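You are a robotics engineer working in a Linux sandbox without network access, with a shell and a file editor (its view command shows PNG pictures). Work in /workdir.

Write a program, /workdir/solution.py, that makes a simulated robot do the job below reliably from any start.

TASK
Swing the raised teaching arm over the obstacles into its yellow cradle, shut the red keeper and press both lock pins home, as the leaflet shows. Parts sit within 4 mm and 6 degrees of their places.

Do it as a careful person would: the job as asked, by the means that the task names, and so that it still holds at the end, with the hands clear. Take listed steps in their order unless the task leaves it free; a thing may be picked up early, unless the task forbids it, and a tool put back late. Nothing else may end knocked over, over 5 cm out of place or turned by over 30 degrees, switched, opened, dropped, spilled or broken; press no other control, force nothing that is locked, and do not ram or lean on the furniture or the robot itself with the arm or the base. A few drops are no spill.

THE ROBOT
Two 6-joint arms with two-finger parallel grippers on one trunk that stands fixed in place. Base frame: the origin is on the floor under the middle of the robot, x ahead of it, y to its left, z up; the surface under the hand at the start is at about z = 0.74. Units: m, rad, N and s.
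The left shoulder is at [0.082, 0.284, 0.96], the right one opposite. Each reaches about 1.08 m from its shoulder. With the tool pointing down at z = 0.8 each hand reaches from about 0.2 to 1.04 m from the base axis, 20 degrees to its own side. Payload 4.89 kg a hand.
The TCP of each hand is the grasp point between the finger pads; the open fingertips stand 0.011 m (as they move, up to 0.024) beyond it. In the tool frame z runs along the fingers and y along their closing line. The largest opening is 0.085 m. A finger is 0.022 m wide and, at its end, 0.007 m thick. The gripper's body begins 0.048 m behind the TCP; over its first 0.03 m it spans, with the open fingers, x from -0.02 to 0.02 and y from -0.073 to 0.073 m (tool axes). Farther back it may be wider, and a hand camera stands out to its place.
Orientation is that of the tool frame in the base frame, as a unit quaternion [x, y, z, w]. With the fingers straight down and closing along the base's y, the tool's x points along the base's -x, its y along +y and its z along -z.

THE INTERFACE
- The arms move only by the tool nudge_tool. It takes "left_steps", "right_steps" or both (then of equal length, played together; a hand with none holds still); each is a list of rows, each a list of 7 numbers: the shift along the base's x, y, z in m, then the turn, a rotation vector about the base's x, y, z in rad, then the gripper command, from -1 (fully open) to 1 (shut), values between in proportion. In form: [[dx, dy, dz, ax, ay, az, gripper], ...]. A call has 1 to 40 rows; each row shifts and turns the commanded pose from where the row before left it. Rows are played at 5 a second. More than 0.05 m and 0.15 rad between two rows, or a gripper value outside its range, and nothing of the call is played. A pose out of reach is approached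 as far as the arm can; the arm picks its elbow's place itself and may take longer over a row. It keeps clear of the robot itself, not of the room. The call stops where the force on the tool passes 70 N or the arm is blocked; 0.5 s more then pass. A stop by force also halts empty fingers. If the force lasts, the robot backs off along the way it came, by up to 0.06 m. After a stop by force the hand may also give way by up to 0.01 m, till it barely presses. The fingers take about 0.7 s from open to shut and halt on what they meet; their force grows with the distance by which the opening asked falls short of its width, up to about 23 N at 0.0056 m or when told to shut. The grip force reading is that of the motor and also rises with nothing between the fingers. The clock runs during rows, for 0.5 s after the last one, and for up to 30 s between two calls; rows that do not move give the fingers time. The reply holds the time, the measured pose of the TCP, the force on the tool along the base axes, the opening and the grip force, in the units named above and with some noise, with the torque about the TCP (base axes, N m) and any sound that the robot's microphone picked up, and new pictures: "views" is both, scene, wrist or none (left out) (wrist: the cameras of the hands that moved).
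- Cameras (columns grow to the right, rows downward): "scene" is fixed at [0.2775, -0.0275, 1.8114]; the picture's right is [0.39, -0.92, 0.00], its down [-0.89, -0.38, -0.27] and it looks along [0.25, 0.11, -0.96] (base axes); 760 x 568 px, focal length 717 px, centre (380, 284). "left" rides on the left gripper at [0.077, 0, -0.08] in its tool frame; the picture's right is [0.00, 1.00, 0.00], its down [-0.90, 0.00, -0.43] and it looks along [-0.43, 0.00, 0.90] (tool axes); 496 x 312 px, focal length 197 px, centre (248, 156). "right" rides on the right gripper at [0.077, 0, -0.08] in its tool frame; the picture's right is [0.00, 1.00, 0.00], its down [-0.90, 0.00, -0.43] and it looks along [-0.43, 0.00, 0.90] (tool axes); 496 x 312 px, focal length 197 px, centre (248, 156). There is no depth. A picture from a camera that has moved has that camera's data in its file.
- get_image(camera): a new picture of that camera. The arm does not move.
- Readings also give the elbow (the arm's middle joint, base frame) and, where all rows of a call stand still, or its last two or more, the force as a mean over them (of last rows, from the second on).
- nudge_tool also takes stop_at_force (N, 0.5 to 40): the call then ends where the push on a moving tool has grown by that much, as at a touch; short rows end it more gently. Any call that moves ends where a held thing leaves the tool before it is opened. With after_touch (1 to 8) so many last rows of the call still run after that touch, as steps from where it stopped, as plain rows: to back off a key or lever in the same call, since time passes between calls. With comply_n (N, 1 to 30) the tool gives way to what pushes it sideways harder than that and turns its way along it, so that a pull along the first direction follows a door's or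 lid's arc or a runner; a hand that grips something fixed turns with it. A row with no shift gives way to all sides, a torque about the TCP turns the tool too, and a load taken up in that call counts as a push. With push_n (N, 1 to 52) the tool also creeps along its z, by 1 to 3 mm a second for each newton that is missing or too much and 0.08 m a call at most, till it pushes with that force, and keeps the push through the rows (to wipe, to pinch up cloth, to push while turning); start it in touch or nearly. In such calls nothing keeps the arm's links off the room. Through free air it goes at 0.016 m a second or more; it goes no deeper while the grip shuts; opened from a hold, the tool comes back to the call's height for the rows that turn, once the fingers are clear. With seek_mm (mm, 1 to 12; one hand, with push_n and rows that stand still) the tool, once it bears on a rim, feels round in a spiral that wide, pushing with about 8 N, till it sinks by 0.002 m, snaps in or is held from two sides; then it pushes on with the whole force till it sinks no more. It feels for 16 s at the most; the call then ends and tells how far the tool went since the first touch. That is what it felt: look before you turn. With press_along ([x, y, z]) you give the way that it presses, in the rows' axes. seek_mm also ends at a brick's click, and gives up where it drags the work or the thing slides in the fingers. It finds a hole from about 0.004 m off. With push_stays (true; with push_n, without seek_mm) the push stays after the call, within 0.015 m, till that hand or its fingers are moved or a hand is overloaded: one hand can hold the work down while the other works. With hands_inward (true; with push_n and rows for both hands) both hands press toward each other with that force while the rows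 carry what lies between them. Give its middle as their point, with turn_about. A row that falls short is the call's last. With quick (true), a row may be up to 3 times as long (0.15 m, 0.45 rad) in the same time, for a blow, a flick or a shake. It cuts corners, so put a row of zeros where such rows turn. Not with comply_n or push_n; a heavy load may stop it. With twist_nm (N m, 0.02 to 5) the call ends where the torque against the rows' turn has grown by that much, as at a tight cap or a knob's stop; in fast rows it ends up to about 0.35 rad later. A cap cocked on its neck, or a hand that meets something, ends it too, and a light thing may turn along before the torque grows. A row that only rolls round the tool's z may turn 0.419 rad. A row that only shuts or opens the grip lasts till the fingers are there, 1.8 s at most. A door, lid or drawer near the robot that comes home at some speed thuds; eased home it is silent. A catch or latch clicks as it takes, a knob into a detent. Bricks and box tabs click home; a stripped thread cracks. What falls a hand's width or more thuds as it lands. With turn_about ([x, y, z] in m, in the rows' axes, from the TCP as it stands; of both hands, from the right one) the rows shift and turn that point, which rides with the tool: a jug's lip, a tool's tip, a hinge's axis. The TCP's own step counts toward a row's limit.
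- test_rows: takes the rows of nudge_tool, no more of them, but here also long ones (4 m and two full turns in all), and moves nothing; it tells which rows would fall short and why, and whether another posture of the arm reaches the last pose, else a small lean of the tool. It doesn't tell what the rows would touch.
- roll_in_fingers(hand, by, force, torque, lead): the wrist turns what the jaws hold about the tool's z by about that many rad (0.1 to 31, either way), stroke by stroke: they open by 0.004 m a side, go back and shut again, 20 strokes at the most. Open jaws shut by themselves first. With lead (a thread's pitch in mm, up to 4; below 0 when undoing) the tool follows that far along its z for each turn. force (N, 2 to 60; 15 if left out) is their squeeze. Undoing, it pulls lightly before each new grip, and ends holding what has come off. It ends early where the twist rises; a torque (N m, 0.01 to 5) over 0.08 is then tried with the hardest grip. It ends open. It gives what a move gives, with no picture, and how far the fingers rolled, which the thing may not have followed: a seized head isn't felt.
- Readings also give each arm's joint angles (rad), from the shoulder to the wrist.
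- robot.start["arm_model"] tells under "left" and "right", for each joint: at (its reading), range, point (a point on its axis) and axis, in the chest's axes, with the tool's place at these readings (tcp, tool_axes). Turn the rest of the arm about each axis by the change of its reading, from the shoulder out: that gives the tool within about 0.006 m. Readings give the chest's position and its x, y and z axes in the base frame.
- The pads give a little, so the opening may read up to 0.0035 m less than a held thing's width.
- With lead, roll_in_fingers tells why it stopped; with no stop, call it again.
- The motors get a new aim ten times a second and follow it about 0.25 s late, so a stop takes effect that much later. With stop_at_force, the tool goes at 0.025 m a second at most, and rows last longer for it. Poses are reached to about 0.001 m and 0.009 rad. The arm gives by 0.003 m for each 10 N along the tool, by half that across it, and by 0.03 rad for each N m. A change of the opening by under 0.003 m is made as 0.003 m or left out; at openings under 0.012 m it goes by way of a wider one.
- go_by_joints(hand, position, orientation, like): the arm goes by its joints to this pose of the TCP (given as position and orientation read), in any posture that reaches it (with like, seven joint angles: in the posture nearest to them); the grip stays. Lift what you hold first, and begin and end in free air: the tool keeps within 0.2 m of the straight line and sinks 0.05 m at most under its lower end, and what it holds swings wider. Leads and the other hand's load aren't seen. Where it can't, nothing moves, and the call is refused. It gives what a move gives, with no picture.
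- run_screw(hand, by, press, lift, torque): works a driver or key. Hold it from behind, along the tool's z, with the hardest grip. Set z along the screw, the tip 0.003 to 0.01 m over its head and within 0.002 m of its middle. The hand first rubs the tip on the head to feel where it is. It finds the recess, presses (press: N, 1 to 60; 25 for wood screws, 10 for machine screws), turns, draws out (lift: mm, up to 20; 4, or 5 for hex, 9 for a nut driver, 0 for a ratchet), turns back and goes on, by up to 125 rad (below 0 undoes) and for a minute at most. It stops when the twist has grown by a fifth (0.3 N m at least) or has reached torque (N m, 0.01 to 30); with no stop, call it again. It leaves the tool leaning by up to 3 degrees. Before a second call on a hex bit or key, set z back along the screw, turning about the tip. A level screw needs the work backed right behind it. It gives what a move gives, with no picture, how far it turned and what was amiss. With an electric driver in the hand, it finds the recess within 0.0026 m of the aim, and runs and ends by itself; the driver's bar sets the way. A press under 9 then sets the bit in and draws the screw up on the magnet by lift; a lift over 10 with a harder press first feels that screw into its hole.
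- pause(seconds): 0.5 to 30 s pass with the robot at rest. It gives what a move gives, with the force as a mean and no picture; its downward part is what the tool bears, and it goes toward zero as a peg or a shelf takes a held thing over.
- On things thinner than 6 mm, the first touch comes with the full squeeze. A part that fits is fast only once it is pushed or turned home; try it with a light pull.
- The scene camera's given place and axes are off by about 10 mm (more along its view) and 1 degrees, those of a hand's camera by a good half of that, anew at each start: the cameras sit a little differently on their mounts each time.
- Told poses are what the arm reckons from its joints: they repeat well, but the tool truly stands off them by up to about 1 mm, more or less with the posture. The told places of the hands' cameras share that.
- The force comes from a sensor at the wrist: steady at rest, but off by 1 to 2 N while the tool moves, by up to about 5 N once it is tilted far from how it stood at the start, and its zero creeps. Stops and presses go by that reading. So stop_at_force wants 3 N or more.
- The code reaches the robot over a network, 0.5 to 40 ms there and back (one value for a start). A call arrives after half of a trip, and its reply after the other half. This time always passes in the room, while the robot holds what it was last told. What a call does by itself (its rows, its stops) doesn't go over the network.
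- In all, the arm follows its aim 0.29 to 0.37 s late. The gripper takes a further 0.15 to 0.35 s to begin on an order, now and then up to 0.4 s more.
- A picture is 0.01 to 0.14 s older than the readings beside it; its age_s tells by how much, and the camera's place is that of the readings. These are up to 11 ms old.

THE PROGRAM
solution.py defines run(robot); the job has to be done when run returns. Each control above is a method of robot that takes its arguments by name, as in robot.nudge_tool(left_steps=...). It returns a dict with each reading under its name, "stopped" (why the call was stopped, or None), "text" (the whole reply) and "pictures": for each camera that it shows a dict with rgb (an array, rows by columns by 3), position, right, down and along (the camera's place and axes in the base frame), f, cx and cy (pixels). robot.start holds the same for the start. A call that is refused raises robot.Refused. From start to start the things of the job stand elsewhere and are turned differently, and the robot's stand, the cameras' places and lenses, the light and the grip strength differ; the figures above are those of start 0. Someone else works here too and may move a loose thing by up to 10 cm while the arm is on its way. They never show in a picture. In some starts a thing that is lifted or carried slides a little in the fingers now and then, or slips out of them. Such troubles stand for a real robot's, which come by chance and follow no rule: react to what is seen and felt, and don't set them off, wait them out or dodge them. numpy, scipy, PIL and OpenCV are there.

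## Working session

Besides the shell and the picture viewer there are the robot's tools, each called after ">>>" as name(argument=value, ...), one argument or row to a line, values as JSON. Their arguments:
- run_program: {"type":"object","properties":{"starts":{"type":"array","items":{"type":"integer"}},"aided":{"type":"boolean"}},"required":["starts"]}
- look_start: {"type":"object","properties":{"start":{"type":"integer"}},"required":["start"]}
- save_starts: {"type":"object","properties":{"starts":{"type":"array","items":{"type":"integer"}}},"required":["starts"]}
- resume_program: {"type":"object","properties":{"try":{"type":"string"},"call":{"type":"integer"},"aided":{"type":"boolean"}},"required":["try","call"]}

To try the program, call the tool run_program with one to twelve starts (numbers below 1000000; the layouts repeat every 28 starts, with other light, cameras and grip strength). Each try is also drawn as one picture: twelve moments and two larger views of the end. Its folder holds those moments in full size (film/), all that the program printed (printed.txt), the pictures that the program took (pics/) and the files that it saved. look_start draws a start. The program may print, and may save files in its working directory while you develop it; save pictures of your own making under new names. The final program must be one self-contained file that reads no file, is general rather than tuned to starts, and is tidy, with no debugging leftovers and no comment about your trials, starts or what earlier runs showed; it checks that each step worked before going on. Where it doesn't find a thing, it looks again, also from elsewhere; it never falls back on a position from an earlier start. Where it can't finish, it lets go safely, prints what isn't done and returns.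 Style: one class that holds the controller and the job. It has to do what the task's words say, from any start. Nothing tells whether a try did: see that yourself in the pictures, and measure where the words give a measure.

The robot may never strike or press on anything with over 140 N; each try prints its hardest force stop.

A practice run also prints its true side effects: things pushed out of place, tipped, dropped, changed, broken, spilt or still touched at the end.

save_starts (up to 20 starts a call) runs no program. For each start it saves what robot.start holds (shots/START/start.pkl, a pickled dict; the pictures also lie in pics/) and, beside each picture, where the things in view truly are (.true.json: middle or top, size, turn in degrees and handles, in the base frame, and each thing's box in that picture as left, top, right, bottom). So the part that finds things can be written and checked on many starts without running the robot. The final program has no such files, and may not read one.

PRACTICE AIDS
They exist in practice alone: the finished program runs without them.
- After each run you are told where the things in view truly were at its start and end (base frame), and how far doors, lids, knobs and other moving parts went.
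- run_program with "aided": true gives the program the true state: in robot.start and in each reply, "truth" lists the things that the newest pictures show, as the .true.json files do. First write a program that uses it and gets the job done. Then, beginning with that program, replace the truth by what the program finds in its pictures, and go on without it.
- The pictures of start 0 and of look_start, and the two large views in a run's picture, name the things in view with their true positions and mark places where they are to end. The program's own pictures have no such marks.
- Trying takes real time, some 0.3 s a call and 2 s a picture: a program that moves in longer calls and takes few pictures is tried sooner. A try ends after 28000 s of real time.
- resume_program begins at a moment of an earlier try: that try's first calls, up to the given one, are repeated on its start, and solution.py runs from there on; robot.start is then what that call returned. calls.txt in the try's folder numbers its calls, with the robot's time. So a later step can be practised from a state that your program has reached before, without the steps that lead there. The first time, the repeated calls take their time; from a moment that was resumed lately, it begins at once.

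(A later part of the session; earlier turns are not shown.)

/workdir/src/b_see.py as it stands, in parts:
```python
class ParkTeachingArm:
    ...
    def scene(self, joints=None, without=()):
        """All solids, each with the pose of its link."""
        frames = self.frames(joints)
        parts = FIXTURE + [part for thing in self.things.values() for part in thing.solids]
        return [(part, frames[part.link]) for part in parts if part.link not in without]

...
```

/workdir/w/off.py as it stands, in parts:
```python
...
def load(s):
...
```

```bash
cd /workdir && cat src/d_job.py
```

```text
    # ------------------------------------------------------------ getting to know the scene

    def over_plate(self, x, y, z, yaw=0, lean=0):
        return pose_of(place(self.plate[self.hand], (x, y, z)), turn("z", yaw) @ turn("y", -lean) @ DOWN)

    def find_fixture(self):
        """Look from high above with both hands, from more places till fixture and leaflet show."""
        views = []
        for x, y, yaw in ((0.52, 0.25, 0), (0.68, 0.2, 40), (0.42, 0.35, -30), (0.6, 0.35, 0)):
            for hand, side in SIDES.items():
                self.hand = hand
                high = shift(z=TABLE + 0.38 - self.aim[hand][2, 3]) @ self.aim[hand]
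                self.follow([high, shift(x, side * y, TABLE + 0.38) @ turn("z", side * yaw) @ DOWN])
                views.append(self.look())
            if self.spot_fixture(views) and self.spot_leaflet(views):
                return views
        raise RuntimeError("the teaching arm and its leaflet are not to be seen")

    def survey(self):
        """Fit the fixture and each camera's mount to views from far to near, then find all else."""
        views, quality = self.find_fixture(), []
        for hand, side in (("right", -1), ("left", 1)):
            self.hand = "left" if hand == "right" else "right"
            self.use(hand)
            stations = [(-0.08, -0.11 + 0.05 * side, 0.27), (-0.04, -0.115, 0.17, -70), (-0.07, -0.115, 0.17, 0, 20),
                        (-0.04, -0.115, 0.17, 70), (0.0, -0.07 + 0.33 * side, 0.3)]
            for station in stations:
                if self.effort(hand, self.over_plate(*station)) < np.inf:
                    self.travel(self.over_plate(*station))
                    views.append(self.look())
                    own = [view for view in views if view.hand == hand]
                    self.fit_fixture(own, 0.02, 3, (4, 1, 1, 1, 6), 0.006, reaches=(10, 6, 3))
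            quality.append(self.fit_fixture(own, 0.01, 2, 2, 0.006, reaches=(3, 2)))
        self.spot_leaflet(views)
        self.spot_bystanders(views)
        self.note_pins(views)
        return min(quality) > 0.6

    def search_pins(self, near):
        """Look the table over, beginning near a point, till no pin is missing."""
        places = list(product((-0.1, 0.06), (0.33, 0.1, -0.15, -0.42)))
        rounds = [[self.over_plate(x, y, 0.25, yaw) for x, y in places] for yaw in (0, 90, -90)]
        middle, views = self.plate[self.hand][1, 3], []
        for poses in rounds:
            for pose in sorted(poses, key=lambda pose: norm(pose[:2, 3] - near[:2])):
                hand = "left" if pose[1, 3] > middle else "right"
                if self.room(hand, [pose], self.gap[hand], self.scene()) > 0.015:
                    self.use(hand)
                    self.travel(pose)
                    views.append(self.look())
                    self.note_pins(views)
                    if len(views) > 1 and not self.pins_missing():
                        return

    # ------------------------------------------------------------ the joints of the fixture

    def course(self, joint, goal):
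        """The joint angles on the way of one joint to its goal."""
        end = self.joints.copy()
        end[joint] = goal
        return np.linspace(self.joints, end, max(int(abs(goal - self.joints[joint]) / 4), 20) + 1)

    def plan_drive(self, joint, course):
        """The hand and grasp that can follow most of a course, and how much of it."""
        link, point, gap = HANDLES[joint]
        frames = [self.frames(angles)[link] for angles in course]
        options = []
        for hand, lean, yaw in product(SIDES, (0, -18, 18), (0, 180)):
            grasp = shift(*point) @ turn("y", lean) @ turn("z", yaw) @ DOWN @ shift(z=-0.007)
            efforts = [self.effort(hand, frame @ grasp) + self.effort(hand, self.way_in(frame @ grasp)[0])
                       for frame in frames]
            count = int(np.argmax(np.isinf(efforts + [np.inf])))
            if count > 3:
                cost = np.mean(efforts[:count]) / 2 + 0.5 * (hand != self.hand) + 20 * (1 - count / len(course))
                options.append((cost, (hand, grasp, count)))

        def room(hand, grasp, count):
            return min(self.room(hand, self.way_in(frames[index] @ grasp), gap, self.scene(course[index]))
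                       for index in np.linspace(0, count - 1, 6).astype(int))

        plan = self.choose(options, room, 0.002, 0.004)
        if plan is None:
            raise RuntimeError(f"no hand can get at the {link}")
        return plan

    def drive(self, joint, goal):
        """Take a joint by its handle, lead it toward the goal, let go and see where it stands."""
        link, point, gap = HANDLES[joint]
        course = self.course(joint, goal)
        hand, grasp, count = self.plan_drive(joint, course)
        self.use(hand)
        lining_up = joint in (ELBOW, SHOULDER)
        if lining_up:
            course[1:, TURNTABLE] = -self.skew[hand]
        poses = [self.frames(angles)[link] @ grasp for angles in course[:count]]
        self.set_gap(gap)
        self.travel(poses[0] @ shift(z=-0.04))
        self.glide(poses[0])
        self.set_gap(0.0)
        if not 0.012 < self.readings[hand + "_finger_gap"] < 0.043:
            self.let_go(gap)
            self.measure(joint)
            raise InterruptedError(f"the fingers missed the {link}")
        lag = np.zeros(3)
        for leg in np.array_split(poses, min(count, 6)) + [poses[-1:]] * 2:
            self.follow([shift(*lag) @ pose for pose in leg], loaded=True)
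            if joint != KEEPER:
                lag = np.clip(lag + 0.7 * (leg[-1] - self.tool())[:3, 3], -0.003, 0.003)
        self.joints = course[count - 1]
        self.let_go(gap, 0.045)
        self.measure(joint)
        if lining_up:
            self.skew[hand] = np.clip(self.skew[hand] + 0.7 * self.joints[TURNTABLE], -0.7, 0.7)

    def measure(self, joint):
        """Look at the fixture and fit its joint angles anew, above all the one that was moved."""
        target = place(self.frames()["hand"], (0.03, 0, 0)) + (0, 0, 0.03)
        views = []
        for depth in (0.09, 0.16):
            views += self.look_at(target, [self.hand] if views else tuple(SIDES), depth)
            if len(views) > 2:
                self.spot_joint(views, joint, np.linspace(-0.1, 1.1, 60) * RAISED[joint])
            self.fit_fixture(views, 0.0005, 0.1, (2, 2, 3, 4, 5), reaches=(12, 6, 3, 2))
            if min(self.fit_fixture(views, links=[link], reaches=(2,)) for link in ("hand", HANDLES[joint][0])) > 0.5:
                return
        raise InterruptedError("the teaching arm doesn't stand as expected")

    def in_the_way(self, name, course):
        """The index in a course at which the moving links come too near to a loose pin, or None."""
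        cloud = np.c_[place(self.things[name].pose, PIN_CLOUD), np.zeros(len(PIN_CLOUD))]
        fixed = ["plate", *self.things]
        return next((index for index, angles in enumerate(course)
                     if self.distance(cloud, self.scene(angles, fixed)) < 0.005), None)

    def swing(self):
        """Turn the raised arm over the obstacles till it is above the cradle.

        Pins that the turntable would knock over, or that the parked arm would hem in, are put
        aside first, or as soon as the arm has left enough room over them.
        """
        course, parked = self.course(TURNTABLE, 0.0), np.zeros(5)
        goal = 0.0
        for name in self.loose_pins():
            meets = self.in_the_way(name, course)
            hemmed_in = self.plan_pick(self.things[name].pose, self.scene(parked, [name]), least=0.005) is None
            if (meets is not None or hemmed_in) and self.plan_pick(self.things[name].pose, self.scene(without=[name])):
                if self.pick(name):
                    self.put_aside()
                return False
            if meets is not None and meets > 3:
                goal = min(goal, course[meets - 1, TURNTABLE])
        self.drive(TURNTABLE, goal)
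        return abs(self.joints[TURNTABLE]) < 1.5

    def lower(self):
        """Straighten the wrist, then the elbow, then lower the shoulder: one of them in each call."""
        crooked = [joint for joint, within in ((WRIST, 2.0), (ELBOW, 2.5)) if abs(self.joints[joint]) > within]
        if self.joints[SHOULDER] < 8 and (crooked or abs(self.joints[TURNTABLE]) > 0.5):
            self.drive(SHOULDER, RAISED[SHOULDER])
        elif crooked:
            joint = crooked[0]
            self.drive(joint, -1.2 * np.sign(self.joints[WRIST]) if joint == WRIST else 0.0)
        else:
            self.drive(SHOULDER, -0.15 - 0.64 * self.joints[ELBOW] - 0.25 * self.joints[WRIST])
        seat, link = (place(self.frames(angles)["hand"], HANDLES[WRIST][1]) for angles in (np.zeros(5), self.joints))
        return link[2] - seat[2] < 0.0017 and norm(link - seat) < 0.0035 and abs(self.joints[:KEEPER]).max() < 4

    def shut_keeper(self):
        self.drive(KEEPER, -2.5)
        return abs(self.joints[KEEPER]) < 1.0

    # ------------------------------------------------------------ the pins

    def hole(self, name, depth):
        """The pose of a pin whose tip is so deep in a hole."""
        return shift(*place(self.plate[self.hand], HOLES[name])) @ shift(z=PIN_TIP - depth)

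    def plan_put(self, hand, held, pin, scene, yaws=range(0, 360, 15)):
        """The best tool pose for leaving a held pin at a pose, turned about the vertical at will."""
        poses = [pose_of(pin[:3, 3], turn("z", yaw) @ pin) @ inv(held) for yaw in yaws]
        choice = self.choose([(self.effort(hand, pose), (pose,)) for pose in poses],
                             lambda pose: self.room(hand, self.way_in(pose) + [shift(z=0.04) @ pose], PIN_GAP, scene),
                             0.002, 0.006)
        return choice and choice[0]

    def plan_pick(self, pin, scene, hole=None, least=0.0025):
        """The best hand and grasp (in the pin's frame), such that the pin can then go into the hole."""
        @lru_cache(maxsize=None)
        def fits_hole(hand, index):
            return hole is None or self.plan_put(hand, PIN_HOLDS[index][1], self.hole(hole, 0.012), scene) is not None

        def room(hand, grasp, index):
            if not fits_hole(hand, index) or self.room(hand, [pin @ grasp], PIN_GAP, scene) < least:
                return -1.0
            return self.room(hand, self.way_in(pin @ grasp), PIN_GAP, scene)

        options = []
        spins = range(0, 360, 15 if abs(pin[2, 2]) > 0.9 else 180)
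        for hand, spin, (index, (cost, held)) in product(SIDES, spins, enumerate(PIN_HOLDS)):
            grasp = turn("z", spin) @ inv(held)
            askew = np.degrees(np.arccos(-held[2, 2])) / 45 if hole else 0
            if cost == 0 or pin[2, 3] - self.table() < 0.03:
                options.append((cost + askew + self.effort(hand, pin @ grasp) + 0.3 * (hand != self.hand),
                                (hand, grasp, index)))
        choice = self.choose(options, room, least, 0.009)
        return choice and choice[:2]

    def inspect(self, name, hands):
        """Look closely at a loose pin. False if it isn't where it was thought to be."""
        target = self.things[name].pose[:3, 3]
        views = self.look_at(target, hands)
        heads = self.spot_pin_heads(views)
        del self.things[name]
        heads = [head for head in heads
                 if all(norm(head - self.things[other].pose[:3, 3]) > 0.015 for other in self.loose_pins())]
        head = min(heads, key=lambda head: norm(head - target), default=None)
        if head is not None and norm(head - target) > 0.03:
            self.put_pin(name, shift(*head))
            return False
        if head is None or not self.identify_pin(name, head, views):
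            self.things.pop(name, None)
            self.phantoms.append(target)
            return False
        return True

    def pick(self, name, hole=None):
        """Take up a loose pin, if it can be done in a way that suits the hole. False if it has moved."""
        def plan():
            pin, scene = self.things[name].pose, self.scene(without=[name])
            return self.plan_pick(pin, scene, hole) or self.plan_pick(pin, scene)

        if not self.inspect(name, (plan() or (self.hand,))[:1]):
            return False
        if (choice := plan()) is None:
            raise InterruptedError("no hand can get at the pin")
        hand, grasp = choice
        pin = self.things[name].pose
        self.use(hand)
        self.set_gap(PIN_GAP)
        self.travel(pin @ grasp @ shift(z=-0.036))
        level = np.abs(pin[2, :3]) < 0.7
        quality, pin = self.fit_pin(name, pin, [self.look()], np.r_[0.002 * level, 0, 0])
        if quality < 0.5:
            return False
        self.glide(pin @ grasp)
        self.set_gap(0.0)
        if not self.grips(2 * PIN_RADIUS):
            self.let_go(PIN_GAP)
            return False
        self.last_seen = self.things.pop(name).pose[:3, 3]
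        self.held = pose_of(place(inv(self.tool()), pin[:3, 3]) * (1, 0, 1), inv(grasp))
        lifted = shift(z=0.012) @ self.tool()
        self.follow([lifted, lifted @ shift(z=-0.03)], pace=0.008)
        return True

    def check_held(self):
        """See how the pin sits in the fingers now, and where the fixture is from here."""
        view = self.look()
        quality, pose = self.fit_pin("held", view.tool @ self.held, [view], (0.0002, 0.0005, 0.0002, 1, 0.5), (3, 2))
        if quality < 0.85:
            quality, pose = self.fit_pin("held", view.tool @ self.held, [view], (0.002, 0.0005, 0.004, 1, 6), (12, 6, 3, 2))
            local = inv(view.tool) @ pose
            self.held = pose_of(local[:3, 3] * (1, 0, 1), turn("y", np.degrees(np.arctan2(local[0, 2], local[2, 2]))))
        self.fit_fixture([view], 0.0005, links=("plate", "turntable", "keeper"), reaches=(3, 2))
        del self.things["held"]

    def put_aside(self):
        """Leave the held pin on a free part of the table, standing if it is held so that it can."""
        standing = self.held[2, 2] < -0.45
        rest = shift(z=PIN_TIP) if standing else shift(z=PIN_RADIUS) @ turn("y", 90 * np.sign(self.held[0, 2]))
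        scene, plate = self.scene(), self.plate[self.hand]
        crowd = scene + self.scene(np.zeros(5), self.things)
        spots = []
        for x, y in product(np.arange(-0.12, 0.07, 0.03), np.arange(-0.39, 0.28, 0.03)):
            spot = place(plate, (x, y, 0))
            space = self.distance(np.array([(*spot[:2], spot[2] + z, 0) for z in (0.005, 0.06, 0.12, 0.18)]), crowd, 0.1)
            efforts = [min(self.effort(hand, shift(*spot) @ shift(z=0.12) @ DOWN), 3) for hand in SIDES]
            if space > 0.04 and np.hypot(x, y) > 0.12:
                spots.append((sum(efforts) + 4 * norm(spot - self.tool()[:3, 3]) - 30 * space, tuple(spot)))
        plans = (self.plan_put(self.hand, self.held, shift(*spot) @ rest @ turn("z", spin), scene)
                 for _, spot in sorted(spots) for spin in (0, 180))
        pose = next((pose for pose in plans if pose is not None), None)
        if pose is None:
            raise RuntimeError("there is no free place for the pin")
        self.last_seen = pose[:3, 3]
        self.travel(shift(z=0.03) @ pose)
        self.follow([shift(z=0.01) @ pose], pace=0.005, stop_at_force=4)
        self.follow([shift(z=-0.005) @ pose], pace=0.0006, stop_at_force=3)
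        self.follow([shift(z=0.0005) @ self.tool()])
        name = min({"loose pin 0", "loose pin 1"} - set(self.things))
        self.put_pin(name, self.tool() @ self.held)
        self.let_go(PIN_GAP)

    def depth_in(self, hole):
        return (self.hole(hole, 0) - self.tool() @ self.held)[2, 3]

    def insert(self, hole):
        """Set the held pin into a hole, feeling for it where the tip lands on the rim."""
        pose = self.plan_put(self.hand, self.held, self.hole(hole, 0.012), self.scene())
        if pose is None:
            self.put_aside()
            return False
        upright = pose @ self.held
        self.last_seen = pose[:3, 3]

        def tool_at(depth, along=0.0, across=0.0):
            return pose_of(self.hole(hole, depth)[:3, 3], upright) @ shift(along, across) @ inv(self.held)

        self.travel(tool_at(-0.022))
        self.check_held()
        trials = [(0, 0)] + [(0.0015 * i, 0.0015 * j) for i, j in
                             sorted(product(range(-4, 5), (-1, 0, 1)), key=lambda ij: np.hypot(ij[0], 2.2 * ij[1]))][1:]
        for offset in trials:
            self.glide(tool_at(-0.005, *offset))
            self.follow([tool_at(0.018, *offset)], pace=0.001, stop_at_force=4)
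            if self.depth_in(hole) > 0.005:
                depths = np.linspace(self.depth_in(hole), 0.018, 24)
                circling = 0.0008 * np.array([(np.cos(angle), np.sin(angle)) for angle in range(23)] + [(0, 0)])
                self.follow([tool_at(depth, *(offset + aside)) for depth, aside in zip(depths, circling)],
                            stop_at_force=12)
                self.put_pin(hole + " pin", self.hole(hole, self.depth_in(hole)))
                self.let_go(PIN_GAP)
                return True
            self.follow([shift(z=0.007) @ self.tool()], pace=0.003)
        self.follow([shift(z=0.02) @ self.tool()], pace=0.01)
        self.put_aside()
        return False

    def press(self, hole):
        """Press a pin home with the shut fingers; its height under them tells whether it is."""
        name, scene = hole + " pin", self.scene(without=[hole + " pin"])
        under_tips = shift(z=FINGERTIP + PIN_TOP) @ DOWN
        pose = self.plan_put(self.hand, under_tips, self.hole(hole, PIN_SHANK), scene)
        if pose is None:
            raise RuntimeError("there is no room to press the pin")
        self.travel(shift(z=0.035) @ pose)
        self.set_gap(0.0)
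        self.follow([shift(z=0.018) @ pose], pace=0.005, stop_at_force=10)
        self.follow([shift(z=-0.012) @ pose], pace=0.001, stop_at_force=26)
        proud = self.tool()[2, 3] - pose[2, 3]
        self.follow([shift(z=0.03) @ pose], pace=0.01)
        self.set_gap(PIN_GAP)
        self.put_pin(name, self.hole(hole, PIN_SHANK - max(proud, 0)))
        return abs(proud) < 0.002

    def lock(self, hole):
        """Fetch a pin, set it into the hole and press it home: as far as this call gets."""
        name = hole + " pin"
        if name not in self.things:
            if not self.loose_pins():
                self.search_pins(self.last_seen)
            if not self.loose_pins():
                raise RuntimeError("no lock pin is to be seen")
            holes = np.array([self.hole(other, 0)[:3, 3] for other in HOLES])
            its_side = self.hole(hole, 0)[:3, 3] - holes.mean(0)
            pin = max(self.loose_pins(), key=lambda pin: self.things[pin].pose[:3, 3] @ its_side)
            self.last_seen = self.things[pin].pose[:3, 3]
            if not (self.pick(pin, hole) and self.insert(hole)):
                return False
        felt_home = self.press(hole)
        home = self.hole(hole, PIN_SHANK)
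        views = self.look_at(place(home, (0, 0, 0.025)), [self.hand], 0.06)
        quality, seen = self.fit_pin(name, self.things[name].pose, views, (0.001, 0.001, 0.003, 0, 0))
        if quality < 0.4 and not felt_home:
            del self.things[name]
        return felt_home and norm(seen[:3, 3] - home[:3, 3]) < 0.003

    # ------------------------------------------------------------ the job

    def recover(self):
        """Get the working hand empty and into free air."""
        if self.held is not None and self.readings[self.hand + "_finger_gap"] > 0.004:
            self.follow([shift(z=0.02) @ self.tool()], pace=0.01)
            self.put_aside()
        else:
            dropped = self.held is not None
            self.let_go(min(max(self.readings[self.hand + "_finger_gap"] + 0.014 * (self.gap[self.hand] == 0), PIN_GAP), OPEN))
            if dropped:
                self.last_seen = self.tool()[:3, 3]

    def carry_out(self, step, tries):
        for _ in range(tries):
            try:
                if step():
                    return
            except (InterruptedError, self.robot.Refused) as trouble:
                print(f"Trying again, as {trouble}.")
                self.recover()
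        raise RuntimeError(f"it didn't work in {tries} tries")

    def run(self):
        steps = [("finding the teaching arm", self.survey, 2),
                 ("swinging it over the cradle", self.swing, 12),
                 ("lowering it into the cradle", self.lower, 12),
                 ("shutting the keeper", self.shut_keeper, 3),
                 ("locking the turntable", lambda: self.lock("turntable"), 12),
                 ("locking the keeper", lambda: self.lock("keeper"), 12)]
        try:
            while steps:
                self.carry_out(*steps[0][1:])
                steps.pop(0)
            self.stand_aside()
            print("The teaching arm is parked and locked.")
        except (RuntimeError, InterruptedError, self.robot.Refused) as trouble:
            print(f"Giving up, as {trouble}. Not done: {', '.join(name for name, _, _ in steps)}.")


def run(robot):
    ParkTeachingArm(robot).run()
```

```bash
cd /workdir && cat w/dev.py w/mk.sh w/cut.sh w/log.py w/show.py w/off.py; ls runs; ls shots | tr '\n' ' '
```

```text
# ================= development logging (not part of the final program)
import time, pickle, traceback
np.set_printoptions(precision=1, suppress=True, linewidth=250)
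def _r(a, n=1): return np.round(np.asarray(a, float), n).tolist()
class _Robot:
    def __init__(s, r):
        s.r, s.start, s.Refused, s.n, s.T = r, r.start, r.Refused, 0, r.start.get('truth') or []
        s.J = None; s.pics = 0
    def __getattr__(s, k):
        def f(**a):
            o = getattr(s.r, k)(**a); s.n += 1
            if o.get('truth'): s.T = o['truth']
            if k == 'get_image': s.pics += 1
            if k == 'nudge_tool':
                h = s.J.hand; R = Rotation.from_quat(o[h + '_orientation']).as_matrix(); tool = pose_of(o[h + '_position'], R); at = attitude(tool)
                P = s.J.plate[h][:3, 3] if s.J.plate else np.zeros(3)
                d = {t['name'].split()[-1]: t['now'] for t in s.T if 'now' in t}
                pins = [(_r(place(inv(tool), t['centre']) * 1000, 0), t['tilt']) for t in s.T if t['name'] == 'lock pin' and norm(t['centre'] - at[:3]) < 0.07]
                print(f"   #{s.n} {o['clock']:.0f}s {h[0]}", _r((at[:3] - P) * 1000), 'lean', _r(np.degrees(at[3:5]), 0), 'yaw', _r(at[6], 0), 'F', o[h + '_ft_force'], 'gap', _r(o[h + '_finger_gap'] * 1000), (o['stopped'] or '')[:70],
                      *([[d.get(k) for k in ('turntable', 'link', 'forearm', 'hand', 'bar')]] if d else []), *pins, *[l[:100] for l in o['text'].split('\n') if l.startswith('heard')])
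            return o
        return f
def _wrap(name, show):
    f = getattr(ParkTeachingArm, name)
    def g(s, *a, **k):
        if show is None: print('>>', name, *[x for x in a if isinstance(x, (str, int, float))]); return f(s, *a, **k)
        t = time.process_time(); o = f(s, *a, **k); m = show(s, a, k, o)
        if m is not None: print(' *', name, m, f'({time.process_time() - t:.1f}s)')
        return o
    setattr(ParkTeachingArm, name, g)
def _rel(s, p): return _r((np.asarray(p) - s.plate[s.hand][:3, 3]) * 1000)
def _tp(s): return [(_rel(s, t['centre']), t['tilt']) for t in s.robot.T if t['name'] == 'lock pin']
for _n in 'survey swing lower shut_keeper lock drive pick inspect insert press put_aside search_pins recover measure'.split(): _wrap(_n, None)
_wrap('fit_fixture', lambda s, a, k, o: f"q{o:.2f} {k.get('links','')} P{_r(s.plate[s.hand][:3, 3] * 1000)} yaw{np.degrees(s.plate[s.hand][1, 0]):.2f} j{_r(s.joints, 2)}")
_wrap('fit_pin', lambda s, a, k, o: f"{a[0]} q{o[0]:.2f} {_rel(s, o[1][:3, 3])} axis{_r(o[1][:3, 2], 2)} moved{_r((inv(a[1]) @ o[1])[:3, 3] * 1000)}")
_wrap('shank_shows', lambda s, a, k, o: f"{_r(a[1][:3, 2], 2)} {o:.2f}")
_wrap('spot_pin_heads', lambda s, a, k, o: f"{[_rel(s, h) for h in o]} true {_tp(s)}")
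_wrap('spot_bystanders', lambda s, a, k, o: f"{[(n, _r(_rel(s, t.pose[:3, 3])[:2], 0)) for n, t in s.things.items()]}")
_wrap('plan_pick', lambda s, a, k, o: f"{o and (o[0], _r(attitude(a[0] @ o[1])[3:], 2))}")
_wrap('depth_in', lambda s, a, k, o: f"{o * 1000:.1f}")
_views = []
_mv = ParkTeachingArm.make_view
def _make_view(s, picture, hand):
    _views.append(dict(n=s.robot.n, picture=picture, hand=hand, readings={k: v for k, v in s.readings.items() if k != 'pictures'}, truth=s.robot.T, plate=dict(s.plate), mount=dict(s.mount), joints=s.joints.copy(), held=s.held,
                       things={n: SimpleNamespace(**vars(t)) for n, t in s.things.items()}))
    print('   view', len(_views) - 1, '#', s.robot.n)
    return _mv(s, picture, hand)
ParkTeachingArm.make_view = _make_view
def run(robot):
    r = _Robot(robot); J = r.J = ParkTeachingArm(r); t = time.process_time()
    try: J.run()
    except Exception: print(traceback.format_exc())
    pickle.dump(_views, open('views.pkl', 'wb'))
    print('\n' * 3 + ' ' * 2500 + f'calls {r.n} pics {r.pics} cpu {time.process_time() - t:.0f}')
#!/bin/bash
cd /workdir; if [ "$1" = final ]; then cat src/[a-y]_*.py > solution.py; else cat src/[a-y]_*.py w/dev.py $1 > solution.py; fi; python -c "import solution"
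#!/bin/bash
# cut.sh rundir from to : log lines between call numbers
awk -v a=$2 -v b=$3 '/^   #/{n=substr($1,2)+0} n>=a&&n<=b' /workdir/runs/$1/printed.txt | sed 's/stopped in row \([0-9]*\) ([a-z]* hand): the force on the tool changed by as m[a-z]*/STOP\1/; s/lean \[-*0.0, -*0.0\] //; s/, /,/g; s/\.0\([],]\)/\1/g; s/ (0.0s)//; s/^ *//' | cut -c1-${4:-170}
import sys,re,glob
for d in sys.argv[1:]:
  for f in sorted(glob.glob(f'/workdir/runs/{d}*/printed.txt')):
    out=[]
    for l in open(f):
        l=l.rstrip()
        if l.startswith('>>'):
            w=l[3:].split()
            if w[0]=='drive': out.append('D'+w[1])
            elif w[0] in('pick','insert','press','put_aside','search_pins','recover','survey'): out.append(w[0])
        elif m:=re.match(r' \* fit_fixture q([\d.]+)',l):
            if float(m[1])<0.62: out.append('q'+m[1])
        elif m:=re.match(r' \* fit_pin (.*) q([\d.]+).*moved(\[.*\])',l):
            if float(m[2])<0.85 and 'loose' not in m[1] or (m[1]=='held' and max(map(abs,eval(m[3])))>0.7): out.append(f'<{m[1]} {m[2]} {m[3]}>')
        elif m:=re.match(r' \* depth_in (\S+)',l):
            if out[-1]!='d'+m[1]: out.append('d'+m[1])
        elif l.startswith('   #'):
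            if 'heard' in l: out.append('!'+l.split('heard:')[1].strip()[:20]+l.split()[0])
            if 'stopped' in l and 'changed by' not in l: out.append('STOP'+l.split()[0]+l.split('hand)')[-1][:40])
        elif l.strip() and not l.startswith((' *','   view')): out.append('|'+l.strip()[:150])
    print(f.split('/')[-2],*out)
exec(open('w/off.py').read())
ims=[]
for a in sys.argv[3:]:
    r,i=a.split(':'); D=views(r); i=int(i) if i[0]!='#' else min(range(len(D)),key=lambda k:abs(D[k]['n']-int(i[1:])))
    J,v=restore(D,i)
    if J.held is not None: J.put_pin('held',v.tool@J.held)
    if sys.argv[2]=='z': ims.append(draw(J,v,4)[160:760,742:1242])
    else: ims.append(draw(J,v,int(sys.argv[2])))
sheet(ims,int(sys.argv[1]))
import pickle,numpy as np,cv2,sys,time,glob
from types import SimpleNamespace
np.set_printoptions(precision=2,suppress=True,linewidth=200)
exec(''.join(open(f).read() for f in sorted(glob.glob('src/[a-y]_*.py'))))
def load(s):
    st,D=pickle.load(open(f'runs/007_start{s}/data.pkl','rb'))
    J=ParkTeachingArm(SimpleNamespace(start=st)); V={'left':[],'right':[]}
    def tcp(p):
        M=np.array([p['right'],p['down'],p['along']]).T; return np.array(p['position'])-M@NOMINAL_MOUNT[:3,:3].T@NOMINAL_MOUNT[:3,3]
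    off={h:tcp(st['pictures'][h])-st[h+'_position'] for h in V}
    for h in V: V[h].append(J.make_view(st['pictures'][h],h))
    for h,r in D:
        if h=='scene': continue
        p=r['pictures'][h]; J.readings={h+'_position':tcp(p)-off[h],h+'_finger_gap':0.085}; V[h].append(J.make_view(p,h))
    J.readings=st
    T=st['truth']; P=np.array([t for t in T if 'upper' in t['name']][0]['pivot'])-[0,0,0.07]
    return J,V,P,T,off
def draw(J,v,k=2,links=None):
    im=cv2.resize((np.clip(v.rgb,0,1)**0.75*255).astype(np.uint8),None,fx=k,fy=k,interpolation=cv2.INTER_CUBIC)
    J.hand=v.hand; sc=J.scene()+v.gripper
    for part,fr in sc:
        pts,n=J.outline(v,part,fr,sc)
        for p in J.project(v,place(fr,pts)): cv2.circle(im,tuple((((p+.5)*k-.5)*16).round().astype(int)),12,(0,255,0) if part.colour in COLOURS else (255,0,255),-1,cv2.LINE_AA,4)
    return im[::-1,::-1,::-1]
def sheet(ims,cols,name='w/a.png'):
    ims=list(ims)+[ims[0]*0]*(-len(ims)%cols); cv2.imwrite(name,np.vstack([np.hstack(ims[i:i+cols]) for i in range(0,len(ims),cols)]))
def calib(J,V):
    assert J.spot_fixture(V['left'][:2]+V['right'][:2])
    c=J.plate['left'][:3,3].copy(),J.joints.copy(); Q={}
    for h in V:
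        J.hand=h; n=3 if h=='left' else 4
        vs=V[h][:n]
        J.fit_fixture(vs,0.02,3,(4,1,1,1,6),0.006,reaches=(10,6,3))
        for i in (1,0,2,3):
            vs=vs+[V[h][n+i]]; J.fit_fixture(vs,0.01,2,2,0.006,reaches=(8,4))
        Q[h]=J.fit_fixture(vs,0.01,2,2,0.006,reaches=(3,2))
    return c,Q
def views(run):
    return pickle.load(open(f'runs/{run}/views.pkl','rb'))
def restore(D,i,state=None):
    d=D[i]; e=D[i if state is None else state]
    J=ParkTeachingArm(SimpleNamespace(start=d['readings'])); J.hand=d['hand']
    J.plate,J.mount,J.joints,J.held,J.things=dict(e['plate']),dict(e['mount']),e['joints'].copy(),e['held'],{n:SimpleNamespace(**vars(t)) for n,t in e['things'].items()}
    return J,J.make_view(d['picture'],d['hand'])
003_start4
004_start13
005_start0
006_start0
007_start1
007_start12
007_start17
007_start20
007_start23
007_start26
007_start4
007_start7
008_start17
008_start4
009_start0
010_start1
010_start12
010_start13
010_start17
010_start18
010_start2
0 1 10 11 12 13 14 15 16 17 18 19 2 20 21 22 23 24 25 26 27 3 4 5 6 7 8 9 
```

View /workdir/start0/pics/000_scene.png

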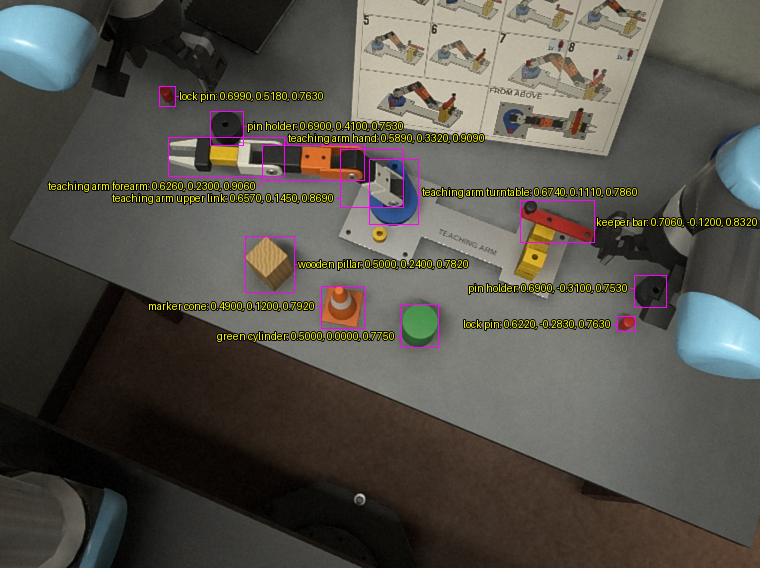

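```bash
cd /workdir && python w/log.py 010 | cut -c1-1500; w/cut.sh 010_start12 40 110 200
```

```text
010_start1 survey D0 D3 D2 D1 D4 q0.56 pick insert d4.9 d5.0 d-0.8 d1.0 d-0.8 d0.7 d2.1 d0.8 d4.6 d-0.7 d-1.0 d-0.9 d-0.8 d-1.0 d-0.7 d-0.8 d-0.9 d-0.7 d-0.8 d-1.0 d-0.9 d-0.8 d-0.9 d-0.8 put_aside pick insert d2.4 d5.9 d14.2 press !snap#342 pick insert <held 0.33 [-0.0, 0.0, 0.0]> <held 0.28 [1.3, -0.1, -10.9]> d17.7 d17.9 press !snap#380 |The teaching arm is parked and locked. |calls 389 pics 38 cpu 13
010_start12 survey D0 pick |Trying again, as no hand can get at the pin. recover D0 D3 D2 D1 D4 q0.61 pick pick insert <held 0.58 [-0.1, -0.1, -0.1]> <held 0.62 [-1.6, -0.1, 2.7]> |Trying again, as the hand met something on its way. recover put_aside pick insert d7.0 d14.5 press !snap#237 pick insert d7.1 d15.2 press !snap#275 |The teaching arm is parked and locked. |calls 284 pics 44 cpu 20
010_start13 survey pick put_aside D0 D3 D2 D1 D4 q0.49 q0.51 pick insert d4.8 d5.8 d14.0 press !snap#210 pick insert d7.7 d15.1 press !snap#246 |The teaching arm is parked and locked. |calls 255 pics 39 cpu 14
010_start17 survey pick put_aside pick |Trying again, as no hand can get at the pin. recover D0 D3 D2 D1 D4 q0.52 pick insert put_aside pick insert <held 0.00 [0.0, 0.0, 0.0]> <held 0.40 [0.4, 0.1, -4.8]> d7.9 d14.6 press !snap#227 pick insert d5.7 d14.9 press !snap#263 |The teaching arm is parked and locked. |calls 272 pics 42 cpu 25
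010_start18 survey D0 D3 D2 D1 q0.56 D4 pick |Trying again, as the hand fell short of its goal. recover pick |Trying again, as the hand fell short of its goal. recover pick insert q0.61 d6.1 d15.2 press !snap#187 pick pick pick pick pick pick pick pick pick pick pick pick |Giving up, as it didn't work in 12 tries. Not done: locking the keeper. |calls 303 pics 66 cpu 22
010_start2 survey D0 D3 D3 D2 D1 q0.56 D4 q0.55 pick insert d6.3 d14.7 press !snap#206 pick insert d6.4 d14.8 press !snap#244 |The teaching arm is parked and locked. |calls 253 pics 38 cpu 14
#40 75s l [-44.3,120.7,212.4] lean [2,0] yaw -70.0 F [-0.5,0.6,0.5] gap 55.4  [-160,16,28,-42,90]
#41 76s l [-44.3,120.9,189] lean [2,0] yaw -70.0 F [-0.3,0.5,0] gap 55.4  [-160,16,28,-42,90]
#42 78s l [-44.3,121.2,178.2] lean [2,0] yaw -70.0 F [-0.6,0.1,-0.4] gap 55.4  [-160,16,28,-42,90]
#43 80s l [-44.4,121.3,172.7] lean [2,0] yaw -70.0 F [0.3,0.1,0.8] gap 55.4  [-160,16,28,-42,90]
#44 81s l [-44.3,121.3,172.5] lean [1,1] yaw -70.0 F [0.4,0.6,-0.2] gap 32.0  [-159.8,16,27.8,-42,90]
#45 83s l [-54.1,117.1,172.1] lean [1,1] yaw -65.0 F [3,-1.6,0.9] gap 32.0  [-155.1,15.9,27.7,-42.1,90]
#46 84s l [-67.4,110.2,172] lean [1,1] yaw -58.0 F [2.4,0,-0.2] gap 32.0  [-148.3,15.8,27.7,-42.1,90]
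#47 86s l [-79.5,101.8,172] lean [1,1] yaw -52.0 F [3.2,-0.7,0.3] gap 32.0  [-141.9,15.8,27.7,-42.2,90]
#48 87s l [-88.2,94.2,172.1] lean [1,1] yaw -47.0 F [5.8,-1.3,-0.8] gap 32.0  [-136.8,15.8,27.8,-42.2,90]
#49 88s l [-95.4,87.1,172.2] lean [1,1] yaw -42.0 F [5.8,-1.6,0.2] gap 32.0  [-132.1,15.8,27.9,-42.3,90]
#50 90s l [-102.8,78.3,172.3] lean [1,1] yaw -37.0 F [7.3,-0.6,-0.4] gap 32.0  [-127.1,15.8,27.9,-42.3,90]
#51 91s l [-103.2,77.9,172.5] lean [1,2] yaw -37.0 F [4.9,-0.2,-0.6] gap 32.0  [-126.9,15.8,28,-42.3,90]
#52 92s l [-103.3,77.9,172.6] lean [1,2] yaw -37.0 F [4.8,-0.4,-0.4] gap 32.0  [-126.9,15.8,28.1,-42.4,90]
#53 94s l [-103.3,77.8,172.5] lean [1,2] yaw -37.0 F [0.1,1.1,-0.5] gap 55.4  [-126.9,15.8,28.1,-42.4,90]
#54 95s l [-102.8,77,217.2] lean [0,2] yaw -37.0 F [-0.2,-0.2,-0.1] gap 55.4  [-126.9,15.8,28.1,-42.4,90]
>> measure 0
#55 98s l [-168.8,51.5,288.2] yaw -30.0 F [0.6,0.3,-0.2] gap 55.4  [-126.9,15.8,28.1,-42.4,90]
view 12 # 57
#58 101s l [-104,163.5,288.2] yaw -30.0 F [-0.3,-0.3,0.3] gap 55.4  [-126.9,15.8,28.1,-42.4,None]
view 13 # 60
* fit_fixture q0.82  P[669.3,110.8,740.1] yaw0.07 j[-126.88,15.62,28.72,-43.39,90.38] (0.2s)
* fit_fixture q0.89 ['hand'] P[669.3,110.8,740.1] yaw0.07 j[-126.88,15.62,28.72,-43.39,90.38]
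* fit_fixture q0.74 ['forearm'] P[669.3,110.8,740.1] yaw0.07 j[-126.88,15.62,28.72,-43.39,90.38]
>> swing
* plan_pick ('right',[0,0,0,-0]) (0.1s)
* plan_pick ('left',[0,0,0,-75]) (0.1s)
* plan_pick ('left',[-0.76,-0.2,-0,105]) (0.6s)
>> pick loose pin 1
* plan_pick ('left',[-0.76,-0.2,-0,105]) (0.6s)
>> inspect loose pin 1
#61 107s l [67.5,109.3,126.5] yaw -30.0 F [-0.4,0.3,0] gap 55.4  [-126.9,15.8,28.1,-42.4,90]
view 14 # 63
#64 112s l [68.7,22.9,126.1] yaw 30.0 F [0.1,0,-0.5] gap 55.4  [-126.9,15.8,28.1,-42.4,90]
view 15 # 66
* spot_pin_heads [[14.8,65.6,35.8]] true [([15.7,65.2,22.9],0),([-61.3,-398.8,22.9],0)]
* fit_pin loose pin 1 q0.97 [15,65.4,33.2] axis[0,0,1] moved[0.2,-0.2,-2.6]
* plan_pick None (0.6s)
* plan_pick None (0.6s)
Trying again,as no hand can get at the pin.
>> recover
#67 115s l [68.7,22.9,126.2] yaw 30.0 F [-0.1,0.3,-0.5] gap 55.4  [-126.9,15.8,28.1,-42.4,90]
#68 117s l [68.9,22.9,162.2] yaw 30.0 F [-0.4,0.1,-0.3] gap 55.4  [-126.9,15.8,28.1,-42.4,90]
>> swing
* plan_pick ('right',[0,0,0,-0]) (0.1s)
* plan_pick ('left',[0,0,0,-75]) (0.1s)
* plan_pick None (0.6s)
>> drive 0 0.0
#69 119s l [69,22.9,162] yaw 30.0 F [-0.6,0.2,-0.6] gap 55.4  [-126.9,15.8,28.1,-42.4,90]
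#70 124s l [-102.8,76.2,212.4] lean [1,2] yaw -37.0 F [-0.1,0.8,-0.3] gap 55.4  [-126.9,15.8,28.1,-42.4,90]
#71 125s l [-103.4,76.4,188.6] lean [1,2] yaw -37.0 F [-0.4,0,0.1] gap 55.4  [-126.9,15.8,28.1,-42.4,90]
#72 127s l [-103.6,77.9,177.9] lean [1,2] yaw -37.0 F [-0.2,0.1,0.5] gap 55.4  [-126.9,15.8,28.1,-42.4,90]
#73 129s l [-103.3,78,172.9] lean [1,2] yaw -37.0 F [-0.9,0,-0.7] gap 55.4  [-126.9,15.8,28.1,-42.4,90]
#74 130s l [-103.4,77.9,172.7] lean [1,2] yaw -36.0 F [-0.7,0,-0.2] gap 32.0  [-127,15.7,28,-42.4,90]
#75 132s l [-124.2,36.7,172.6] lean [1,2] yaw -16.0 F [-1.1,2.6,0] gap 32.0  [-106.7,15.7,27.9,-42.5,90]
#76 134s l [-128.9,-18.2,172.6] lean [-0,2] yaw 8.0 F [-1.6,3,-0.2] gap 32.0  [-82.5,15.7,27.8,-42.5,90]
#77 136s l [-114.4,-62.6,172.6] lean [-1,2] yaw 29.0 F [-3.4,1.6,1.9] gap 32.0  [-61.8,15.7,27.8,-42.6,90]
#78 138s l [-85.2,-99.2,172.6] lean [-1,1] yaw 50.0 F [-5.2,1.5,0.6] gap 32.0  [-41.1,15.8,27.7,-42.6,90]
#79 139s l [-45.8,-122.8,172.9] lean [-2,1] yaw 70.0 F [-4.1,-2.2,0.3] gap 32.0  [-20.9,15.9,27.7,-42.7,90]
#80 141s l [0.6,-130.9,173.1] lean [-2,0] yaw 90.0 F [-3.3,-6.1,0] gap 32.0  [-0.1,16.1,27.6,-42.7,90]
#81 142s l [0.7,-130.6,173.4] lean [-3,0] yaw 90.0 F [0,-8.7,0] gap 32.0  [0,16.2,27.6,-42.8,90]
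#82 143s l [0.7,-130.5,173.3] lean [-3,0] yaw 90.0 F [0,-8.6,1.9] gap 32.0  [-0,16.3,27.5,-42.8,90]
#83 145s l [0.7,-130.5,173.2] lean [-3,0] yaw 90.0 F [-0.1,-0.3,0.1] gap 55.4  [0,16.3,27.4,-42.8,90]
#84 147s l [0.2,-129.1,217.7] lean [-2,0] yaw 90.0 F [0.5,0,-0.4] gap 55.4  [0,16.3,27.4,-42.8,90]
>> measure 0
#85 149s l [0.6,-173.3,287.8] yaw 90.0 F [0.2,0.7,-0.5] gap 55.4  [0,16.3,27.4,-42.8,90]
view 16 # 87
#88 155s l [25.3,-134.3,288] yaw -0.0 F [-0.5,-0.4,-0.1] gap 55.4  [0,16.3,27.4,-42.8,90]
view 17 # 90
* fit_fixture q0.78  P[669.2,110,740.1] yaw0.10 j[-0.04,15.98,27.47,-42.64,90.05] (0.2s)
* fit_fixture q0.80 ['hand'] P[669.2,110,740.1] yaw0.10 j[-0.04,15.98,27.47,-42.64,90.05]
* fit_fixture q0.72 ['forearm'] P[669.2,110,740.1] yaw0.10 j[-0.04,15.98,27.47,-42.64,90.05]
>> lower
>> drive 3 1.2
#91 158s l [25.5,-133.5,287.9] yaw -0.0 F [-0.5,-0.3,-0.1] gap 50.3  [0,16.3,27.4,-42.8,90]
#92 162s l [0.1,-231.7,214.2] lean [-1,-0] yaw -90.0 F [-0.3,0.1,0.3] gap 50.3  [0,16.3,27.4,-42.8,90]
#93 164s l [0.6,-232.4,190.4] lean [-1,0] yaw -90.0 F [-0.2,0.2,0.1] gap 50.3  [0,16.3,27.4,-42.8,90]
#94 166s l [0.5,-232.4,179.7] lean [-1,0] yaw -90.0 F [-0.3,0.3,0.1] gap 50.3  [0,16.3,27.4,-42.8,90]
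#95 167s l [-0,-231.8,174] lean [-1,0] yaw -90.0 F [-0.3,0,0.8] gap 50.3  [0,16.3,27.4,-42.8,90]
#96 169s l [-0,-231.8,173.7] lean [-1,0] yaw -90.0 F [1.1,0.5,0.6] gap 19.9  [-0.2,16.3,27.4,-42.9,90]
#97 170s l [-0.1,-231,180.3] lean [-7,-0] yaw -90.0 F [0.8,3,-2.4] gap 19.9  [-0.2,16.1,27.5,-36.5,90]
#98 172s l [0.6,-228,190.6] lean [-16,-0] yaw -90.0 F [0.5,0.8,-4.2] gap 19.5  [-0,16.1,27.9,-27.9,90]
#99 173s l [0.1,-223.7,199.6] lean [-25,-0] yaw -90.0 F [1,-1.6,-1.2] gap 19.5  [-0.1,16.1,28,-19.4,90]
#100 175s l [0.4,-219.8,205.8] lean [-31,0] yaw -90.0 F [0.2,-3.8,-0.4] gap 19.5  [-0.1,16.2,28,-13,90]
#101 176s l [0.1,-214.8,211.7] lean [-38,0] yaw -90.0 F [1.6,-5.9,-0.4] gap 19.5  [-0.1,16.2,28,-6.4,90]
#102 178s l [0.1,-209.3,216.9] lean [-44,0] yaw -90.0 F [1.2,-5.6,1.4] gap 19.5  [-0.2,16.2,28,0.1,90]
#103 178s l [0.3,-209.1,217.1] lean [-45,0] yaw -90.0 F [0.3,-7,2.5] gap 19.5  [-0.1,16.2,28,0.3,90]
#104 179s l [0.2,-209.1,216.8] lean [-45,0] yaw -90.0 F [0.7,-6.3,3.6] gap 19.5  [-0.1,16.2,27.9,0.4,90]
#105 182s l [0.4,-209.1,216.8] lean [-45,0] yaw -90.0 F [0.5,-1.4,1.4] gap 49.9  [-0.1,16.2,27.9,0.5,90]
#106 183s l [0.2,-178,248.9] lean [-45,0] yaw -90.0 F [0.4,-2.6,1.8] gap 49.9  [-0.1,16.2,27.9,0.5,90]
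>> measure 3
#107 186s l [-64.8,-214.4,307.3] yaw -90.0 F [0,0.3,-0.1] gap 49.9  [-0.1,16.2,27.9,0.5,90]
view 18 # 109
#110 190s l [66,-174.1,309.8] lean [-25,-0] yaw -90.0 F [-0.3,-0.8,0.7] gap 49.9  [-0.1,16.2,27.9,0.5,90]
view 19 # 112
* fit_fixture q0.84  P[669.4,110.5,740] yaw0.08 j[-0.02,16.28,28.06,-0.44,90.22] (0.2s)
* fit_fixture q0.89 ['hand'] P[669.4,110.5,740] yaw0.08 j[-0.02,16.28,28.06,-0.44,90.22]
* fit_fixture q0.89 ['hand'] P[669.4,110.5,740] yaw0.08 j[-0.02,16.28,28.06,-0.44,90.22]
>> lower
>> drive 2 0.0
```

```bash
cd /workdir && grep -n "spot_pin_heads\|fit_pin\|plan_pick" runs/010_start12/printed.txt | cut -c1-200; python - <<'E'
import json,glob,numpy as np
for s in range(28):
    T=json.load(open(glob.glob(f'shots/{s}/pics/*scene.true.json')[0]))
    T=T if isinstance(T,list) else T.get('things',T)
    allT={}
    for f in glob.glob(f'shots/{s}/pics/*.true.json'):
        t=json.load(open(f)); t=t if isinstance(t,list) else t['things']
        for x in t: allT[(x['name'],tuple(x.get('centre',x.get('top',()))))]=x
    T=list(allT.values())
    try: P=np.array([t for t in T if 'upper' in t['name']][0]['pivot'])-[0,0,0.07]
    except Exception as e: print(s,'?',e); continue
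    print(s,P[:2].round(3),[(((np.array(t['centre'])-P)*1000).round().astype(int).tolist(),t.get('tilt')) for t in T if t['name']=='lock pin'])
E
```

```text
41: * spot_pin_heads [[-61.6, -398.3, 32.5], [13.7, 67.0, 36.3]] true [([15.6, 65.9, 22.9], 0), ([-61.4, -398.1, 22.9], 0)] (0.0s)
43: * plan_pick ('right', [0.0, 0.0, 0.0, -0.0]) (0.1s)
44: * plan_pick ('left', [0.0, 0.0, 0.0, -75.0]) (0.1s)
45: * plan_pick None (0.6s)
72: * plan_pick ('right', [0.0, 0.0, 0.0, -0.0]) (0.1s)
73: * plan_pick ('left', [0.0, 0.0, 0.0, -75.0]) (0.1s)
74: * plan_pick ('left', [-0.76, -0.2, -0.0, 105.0]) (0.6s)
76: * plan_pick ('left', [-0.76, -0.2, -0.0, 105.0]) (0.6s)
82: * spot_pin_heads [[14.8, 65.6, 35.8]] true [([15.7, 65.2, 22.9], 0), ([-61.3, -398.8, 22.9], 0)] (0.0s)
83: * fit_pin loose pin 1 q0.97 [15.0, 65.4, 33.2] axis[0.0, 0.0, 1.0] moved[0.2, -0.2, -2.6] (0.0s)
84: * plan_pick None (0.6s)
85: * plan_pick None (0.6s)
91: * plan_pick ('right', [0.0, 0.0, 0.0, -0.0]) (0.1s)
92: * plan_pick ('left', [0.0, 0.0, 0.0, -75.0]) (0.1s)
93: * plan_pick None (0.6s)
224: * plan_pick ('left', [0.0, 0.0, 0.0, -75.0]) (0.1s)
230: * spot_pin_heads [[-18.7, 90.5, 12.9]] true [([-9.1, 84.8, 9.2], 90), ([-61.1, -398.2, 23.2], 0)] (0.0s)
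233: * plan_pick ('left', [0.0, 0.0, 0.0, -15.0]) (0.2s)
239: * spot_pin_heads [[-18.6, 90.8, 12.0]] true [([-9.1, 84.8, 9.2], 90), ([-61.1, -398.2, 23.2], 0)] (0.0s)
240: * fit_pin loose pin 1 q0.48 [-18.9, 89.7, 12.9] axis[0.0, 0.0, 1.0] moved[-0.3, -1.1, 0.9] (0.0s)
241: * fit_pin loose pin 1 q0.89 [-17.2, 90.6, 8.8] axis[0.79, -0.61, 0.0] moved[3.2, -0.2, 1.4] (0.0s)
242: * fit_pin loose pin 1 q0.31 [-21.3, 86.0, 16.6] axis[0.76, 0.65, 0.01] moved[-4.6, -2.3, -5.0] (0.0s)
243: * fit_pin loose pin 1 q0.35 [-23.8, 89.6, 9.2] axis[0.37, 0.93, -0.01] moved[2.8, 4.6, -2.7] (0.0s)
244: * fit_pin loose pin 1 q0.96 [-17.9, 91.2, 8.7] axis[-0.79, 0.61, -0.0] moved[3.3, -0.7, 0.2] (0.0s)
245: * fit_pin loose pin 1 q0.96 [-17.9, 91.2, 8.8] axis[-0.8, 0.61, 0.0] moved[3.2, -0.7, -0.3] (0.0s)
248: * plan_pick ('left', [-0.32, -0.42, -0.0, -37.6]) (1.7s)
252: * fit_pin loose pin 1 q0.95 [-17.5, 91.5, 8.7] axis[-0.79, 0.61, -0.0] moved[-0.0, -0.4, -0.1] (0.0s)
261: * fit_pin held q0.58 [-54.8, -0.6, 91.3] axis[-0.0, -0.0, 1.0] moved[-0.1, -0.1, -0.1] (0.0s)
262: * fit_pin held q0.62 [-54.4, 0.8, 94.0] axis[0.0, 0.03, 1.0] moved[-1.6, -0.1, 2.7] (0.0s)
277: * plan_pick ('left', [0.0, -0.0, 0.0, -45.14]) (0.1s)
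283: * spot_pin_heads [[-119.3, -239.9, 36.2], [-62.4, -399.5, 27.7], [-400.7, -518.9, 33.5]] true [([-119.7, -240.7, 23.0], 0), ([-61.7, -397.7, 23.0], 0)] (0.0s)
284: * fit_pin loose pin 1 q0.97 [-119.2, -240.2, 34.1] axis[0.0, 0.0, 1.0] moved[0.1, -0.3, -2.1] (0.0s)
285: * plan_pick ('left', [0.0, 0.0, 0.0, -45.0]) (0.1s)
288: * fit_pin loose pin 1 q0.93 [-119.9, -240.1, 34.1] axis[0.0, 0.0, 1.0] moved[-0.8, 0.1, 0.0] (0.0s)
297: * fit_pin held q1.00 [-55.8, 0.1, 91.0] axis[-0.0, -0.0, 1.0] moved[-0.1, 0.3, -0.1] (0.0s)
320: * fit_pin turntable pin q0.97 [-56.2, 0.1, 47.6] axis[0.0, 0.0, 1.0] moved[-0.2, 0.2, -0.4] (0.0s)
323: * plan_pick ('right', [0.0, 0.0, 0.0, -0.0]) (0.1s)
330: * spot_pin_heads [[-61.9, -397.8, 32.9]] true [([-56.0, -0.3, 36.8], 1), ([-62.0, -398.3, 22.8], 0)] (0.0s)
331: * fit_pin loose pin 0 q1.00 [-62.2, -397.4, 33.1] axis[0.0, 0.0, 1.0] moved[-0.3, 0.3, 0.2] (0.0s)
332: * plan_pick ('right', [0.0, 0.0, 0.0, -0.0]) (0.1s)
336: * fit_pin loose pin 0 q0.94 [-62.3, -397.6, 33.1] axis[0.0, 0.0, 1.0] moved[-0.1, -0.2, 0.0] (0.0s)
345: * fit_pin held q1.00 [-22.4, -228.5, 147.0] axis[-0.01, -0.0, 1.0] moved[-0.0, 0.3, 0.0] (0.0s)
368: * fit_pin keeper pin q0.97 [-22.2, -228.4, 103.9] axis[0.0, 0.0, 1.0] moved[0.1, 0.2, -0.2] (0.0s)
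0 [0.67 0.11] [([29, 408, 23], 0), ([-48, -393, 23], 0)]
1 [0.77 0.01] [([-4, 364, 23], 0), ([97, -40, 23], 0)]
2 [0.77 0.16] [([21, 130, 23], 0), ([131, -427, 23], 0)]
3 [0.67 0.06] [([-25, 129, 23], 0), ([-141, -283, 23], 0)]
4 [0.57 0.06] [([92, 304, 23], 0), ([-100, -348, 23], 0)]
5 [0.62 0.06] [([45, 201, 23], 0), ([-79, -333, 23], 0)]
6 [0.67 0.01] [([-78, 266, 23], 0), ([-72, -396, 23], 0)]
7 [0.57 0.06] [([69, 94, 23], 0), ([139, -272, 23], 0)]
8 [0.67 0.01] [([88, 395, 23], 0), ([-73, -327, 23], 0)]
9 [0.62 0.06] [([-126, 245, 23], 0), ([95, -294, 23], 0)]
10 [0.57 0.06] [([-6, 135, 23], 0), ([-15, -342, 23], 0)]
11 [0.72 0.06] [([-101, 105, 23], 0), ([98, -40, 23], 0)]
12 [0.67 0.11] [([15, 66, 23], 0), ([-62, -398, 23], 0)]
13 [0.67 0.06] [([19, 411, 23], 0), ([35, -173, 23], 0)]
14 [0.57 0.06] [([24, 204, 23], 0), ([-17, -350, 23], 0)]
15 [ 0.67 -0.04] [([-68, 303, 23], 0), ([-104, -255, 23], 0)]
16 [0.77 0.16] [([31, 72, 23], 0), ([21, -345, 23], 0)]
17 [0.57 0.01] [([55, 53, 19], 90), ([-39, -126, 23], 0)]
18 [ 0.52 -0.09] [([43, 365, 23], 0), ([92, -226, 23], 0)]
19 [0.67 0.01] [([-101, 130, 23], 0), ([73, -113, 23], 0)]
20 [0.52 0.21] [([-18, 110, 23], 0), ([-36, -373, 23], 0)]
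21 [0.57 0.06] [([79, 179, 23], 0), ([-63, -525, 23], 0)]
22 [0.72 0.06] [([81, 186, 23], 0), ([159, -534, 23], 0)]
23 [0.72 0.01] [([128, 116, 23], 0), ([-73, -467, 23], 0)]
24 [0.77 0.11] [([58, 363, 23], 0), ([-139, -302, 23], 0)]
25 [ 0.57 -0.04] [([-23, 423, 23], 0), ([81, -139, 23], 0)]
26 [0.62 0.01] [([-53, 139, 23], 0), ([-81, -315, 23], 0)]
27 [0.67 0.11] [([86, 169, 23], 0), ([82, -322, 23], 0)]
```

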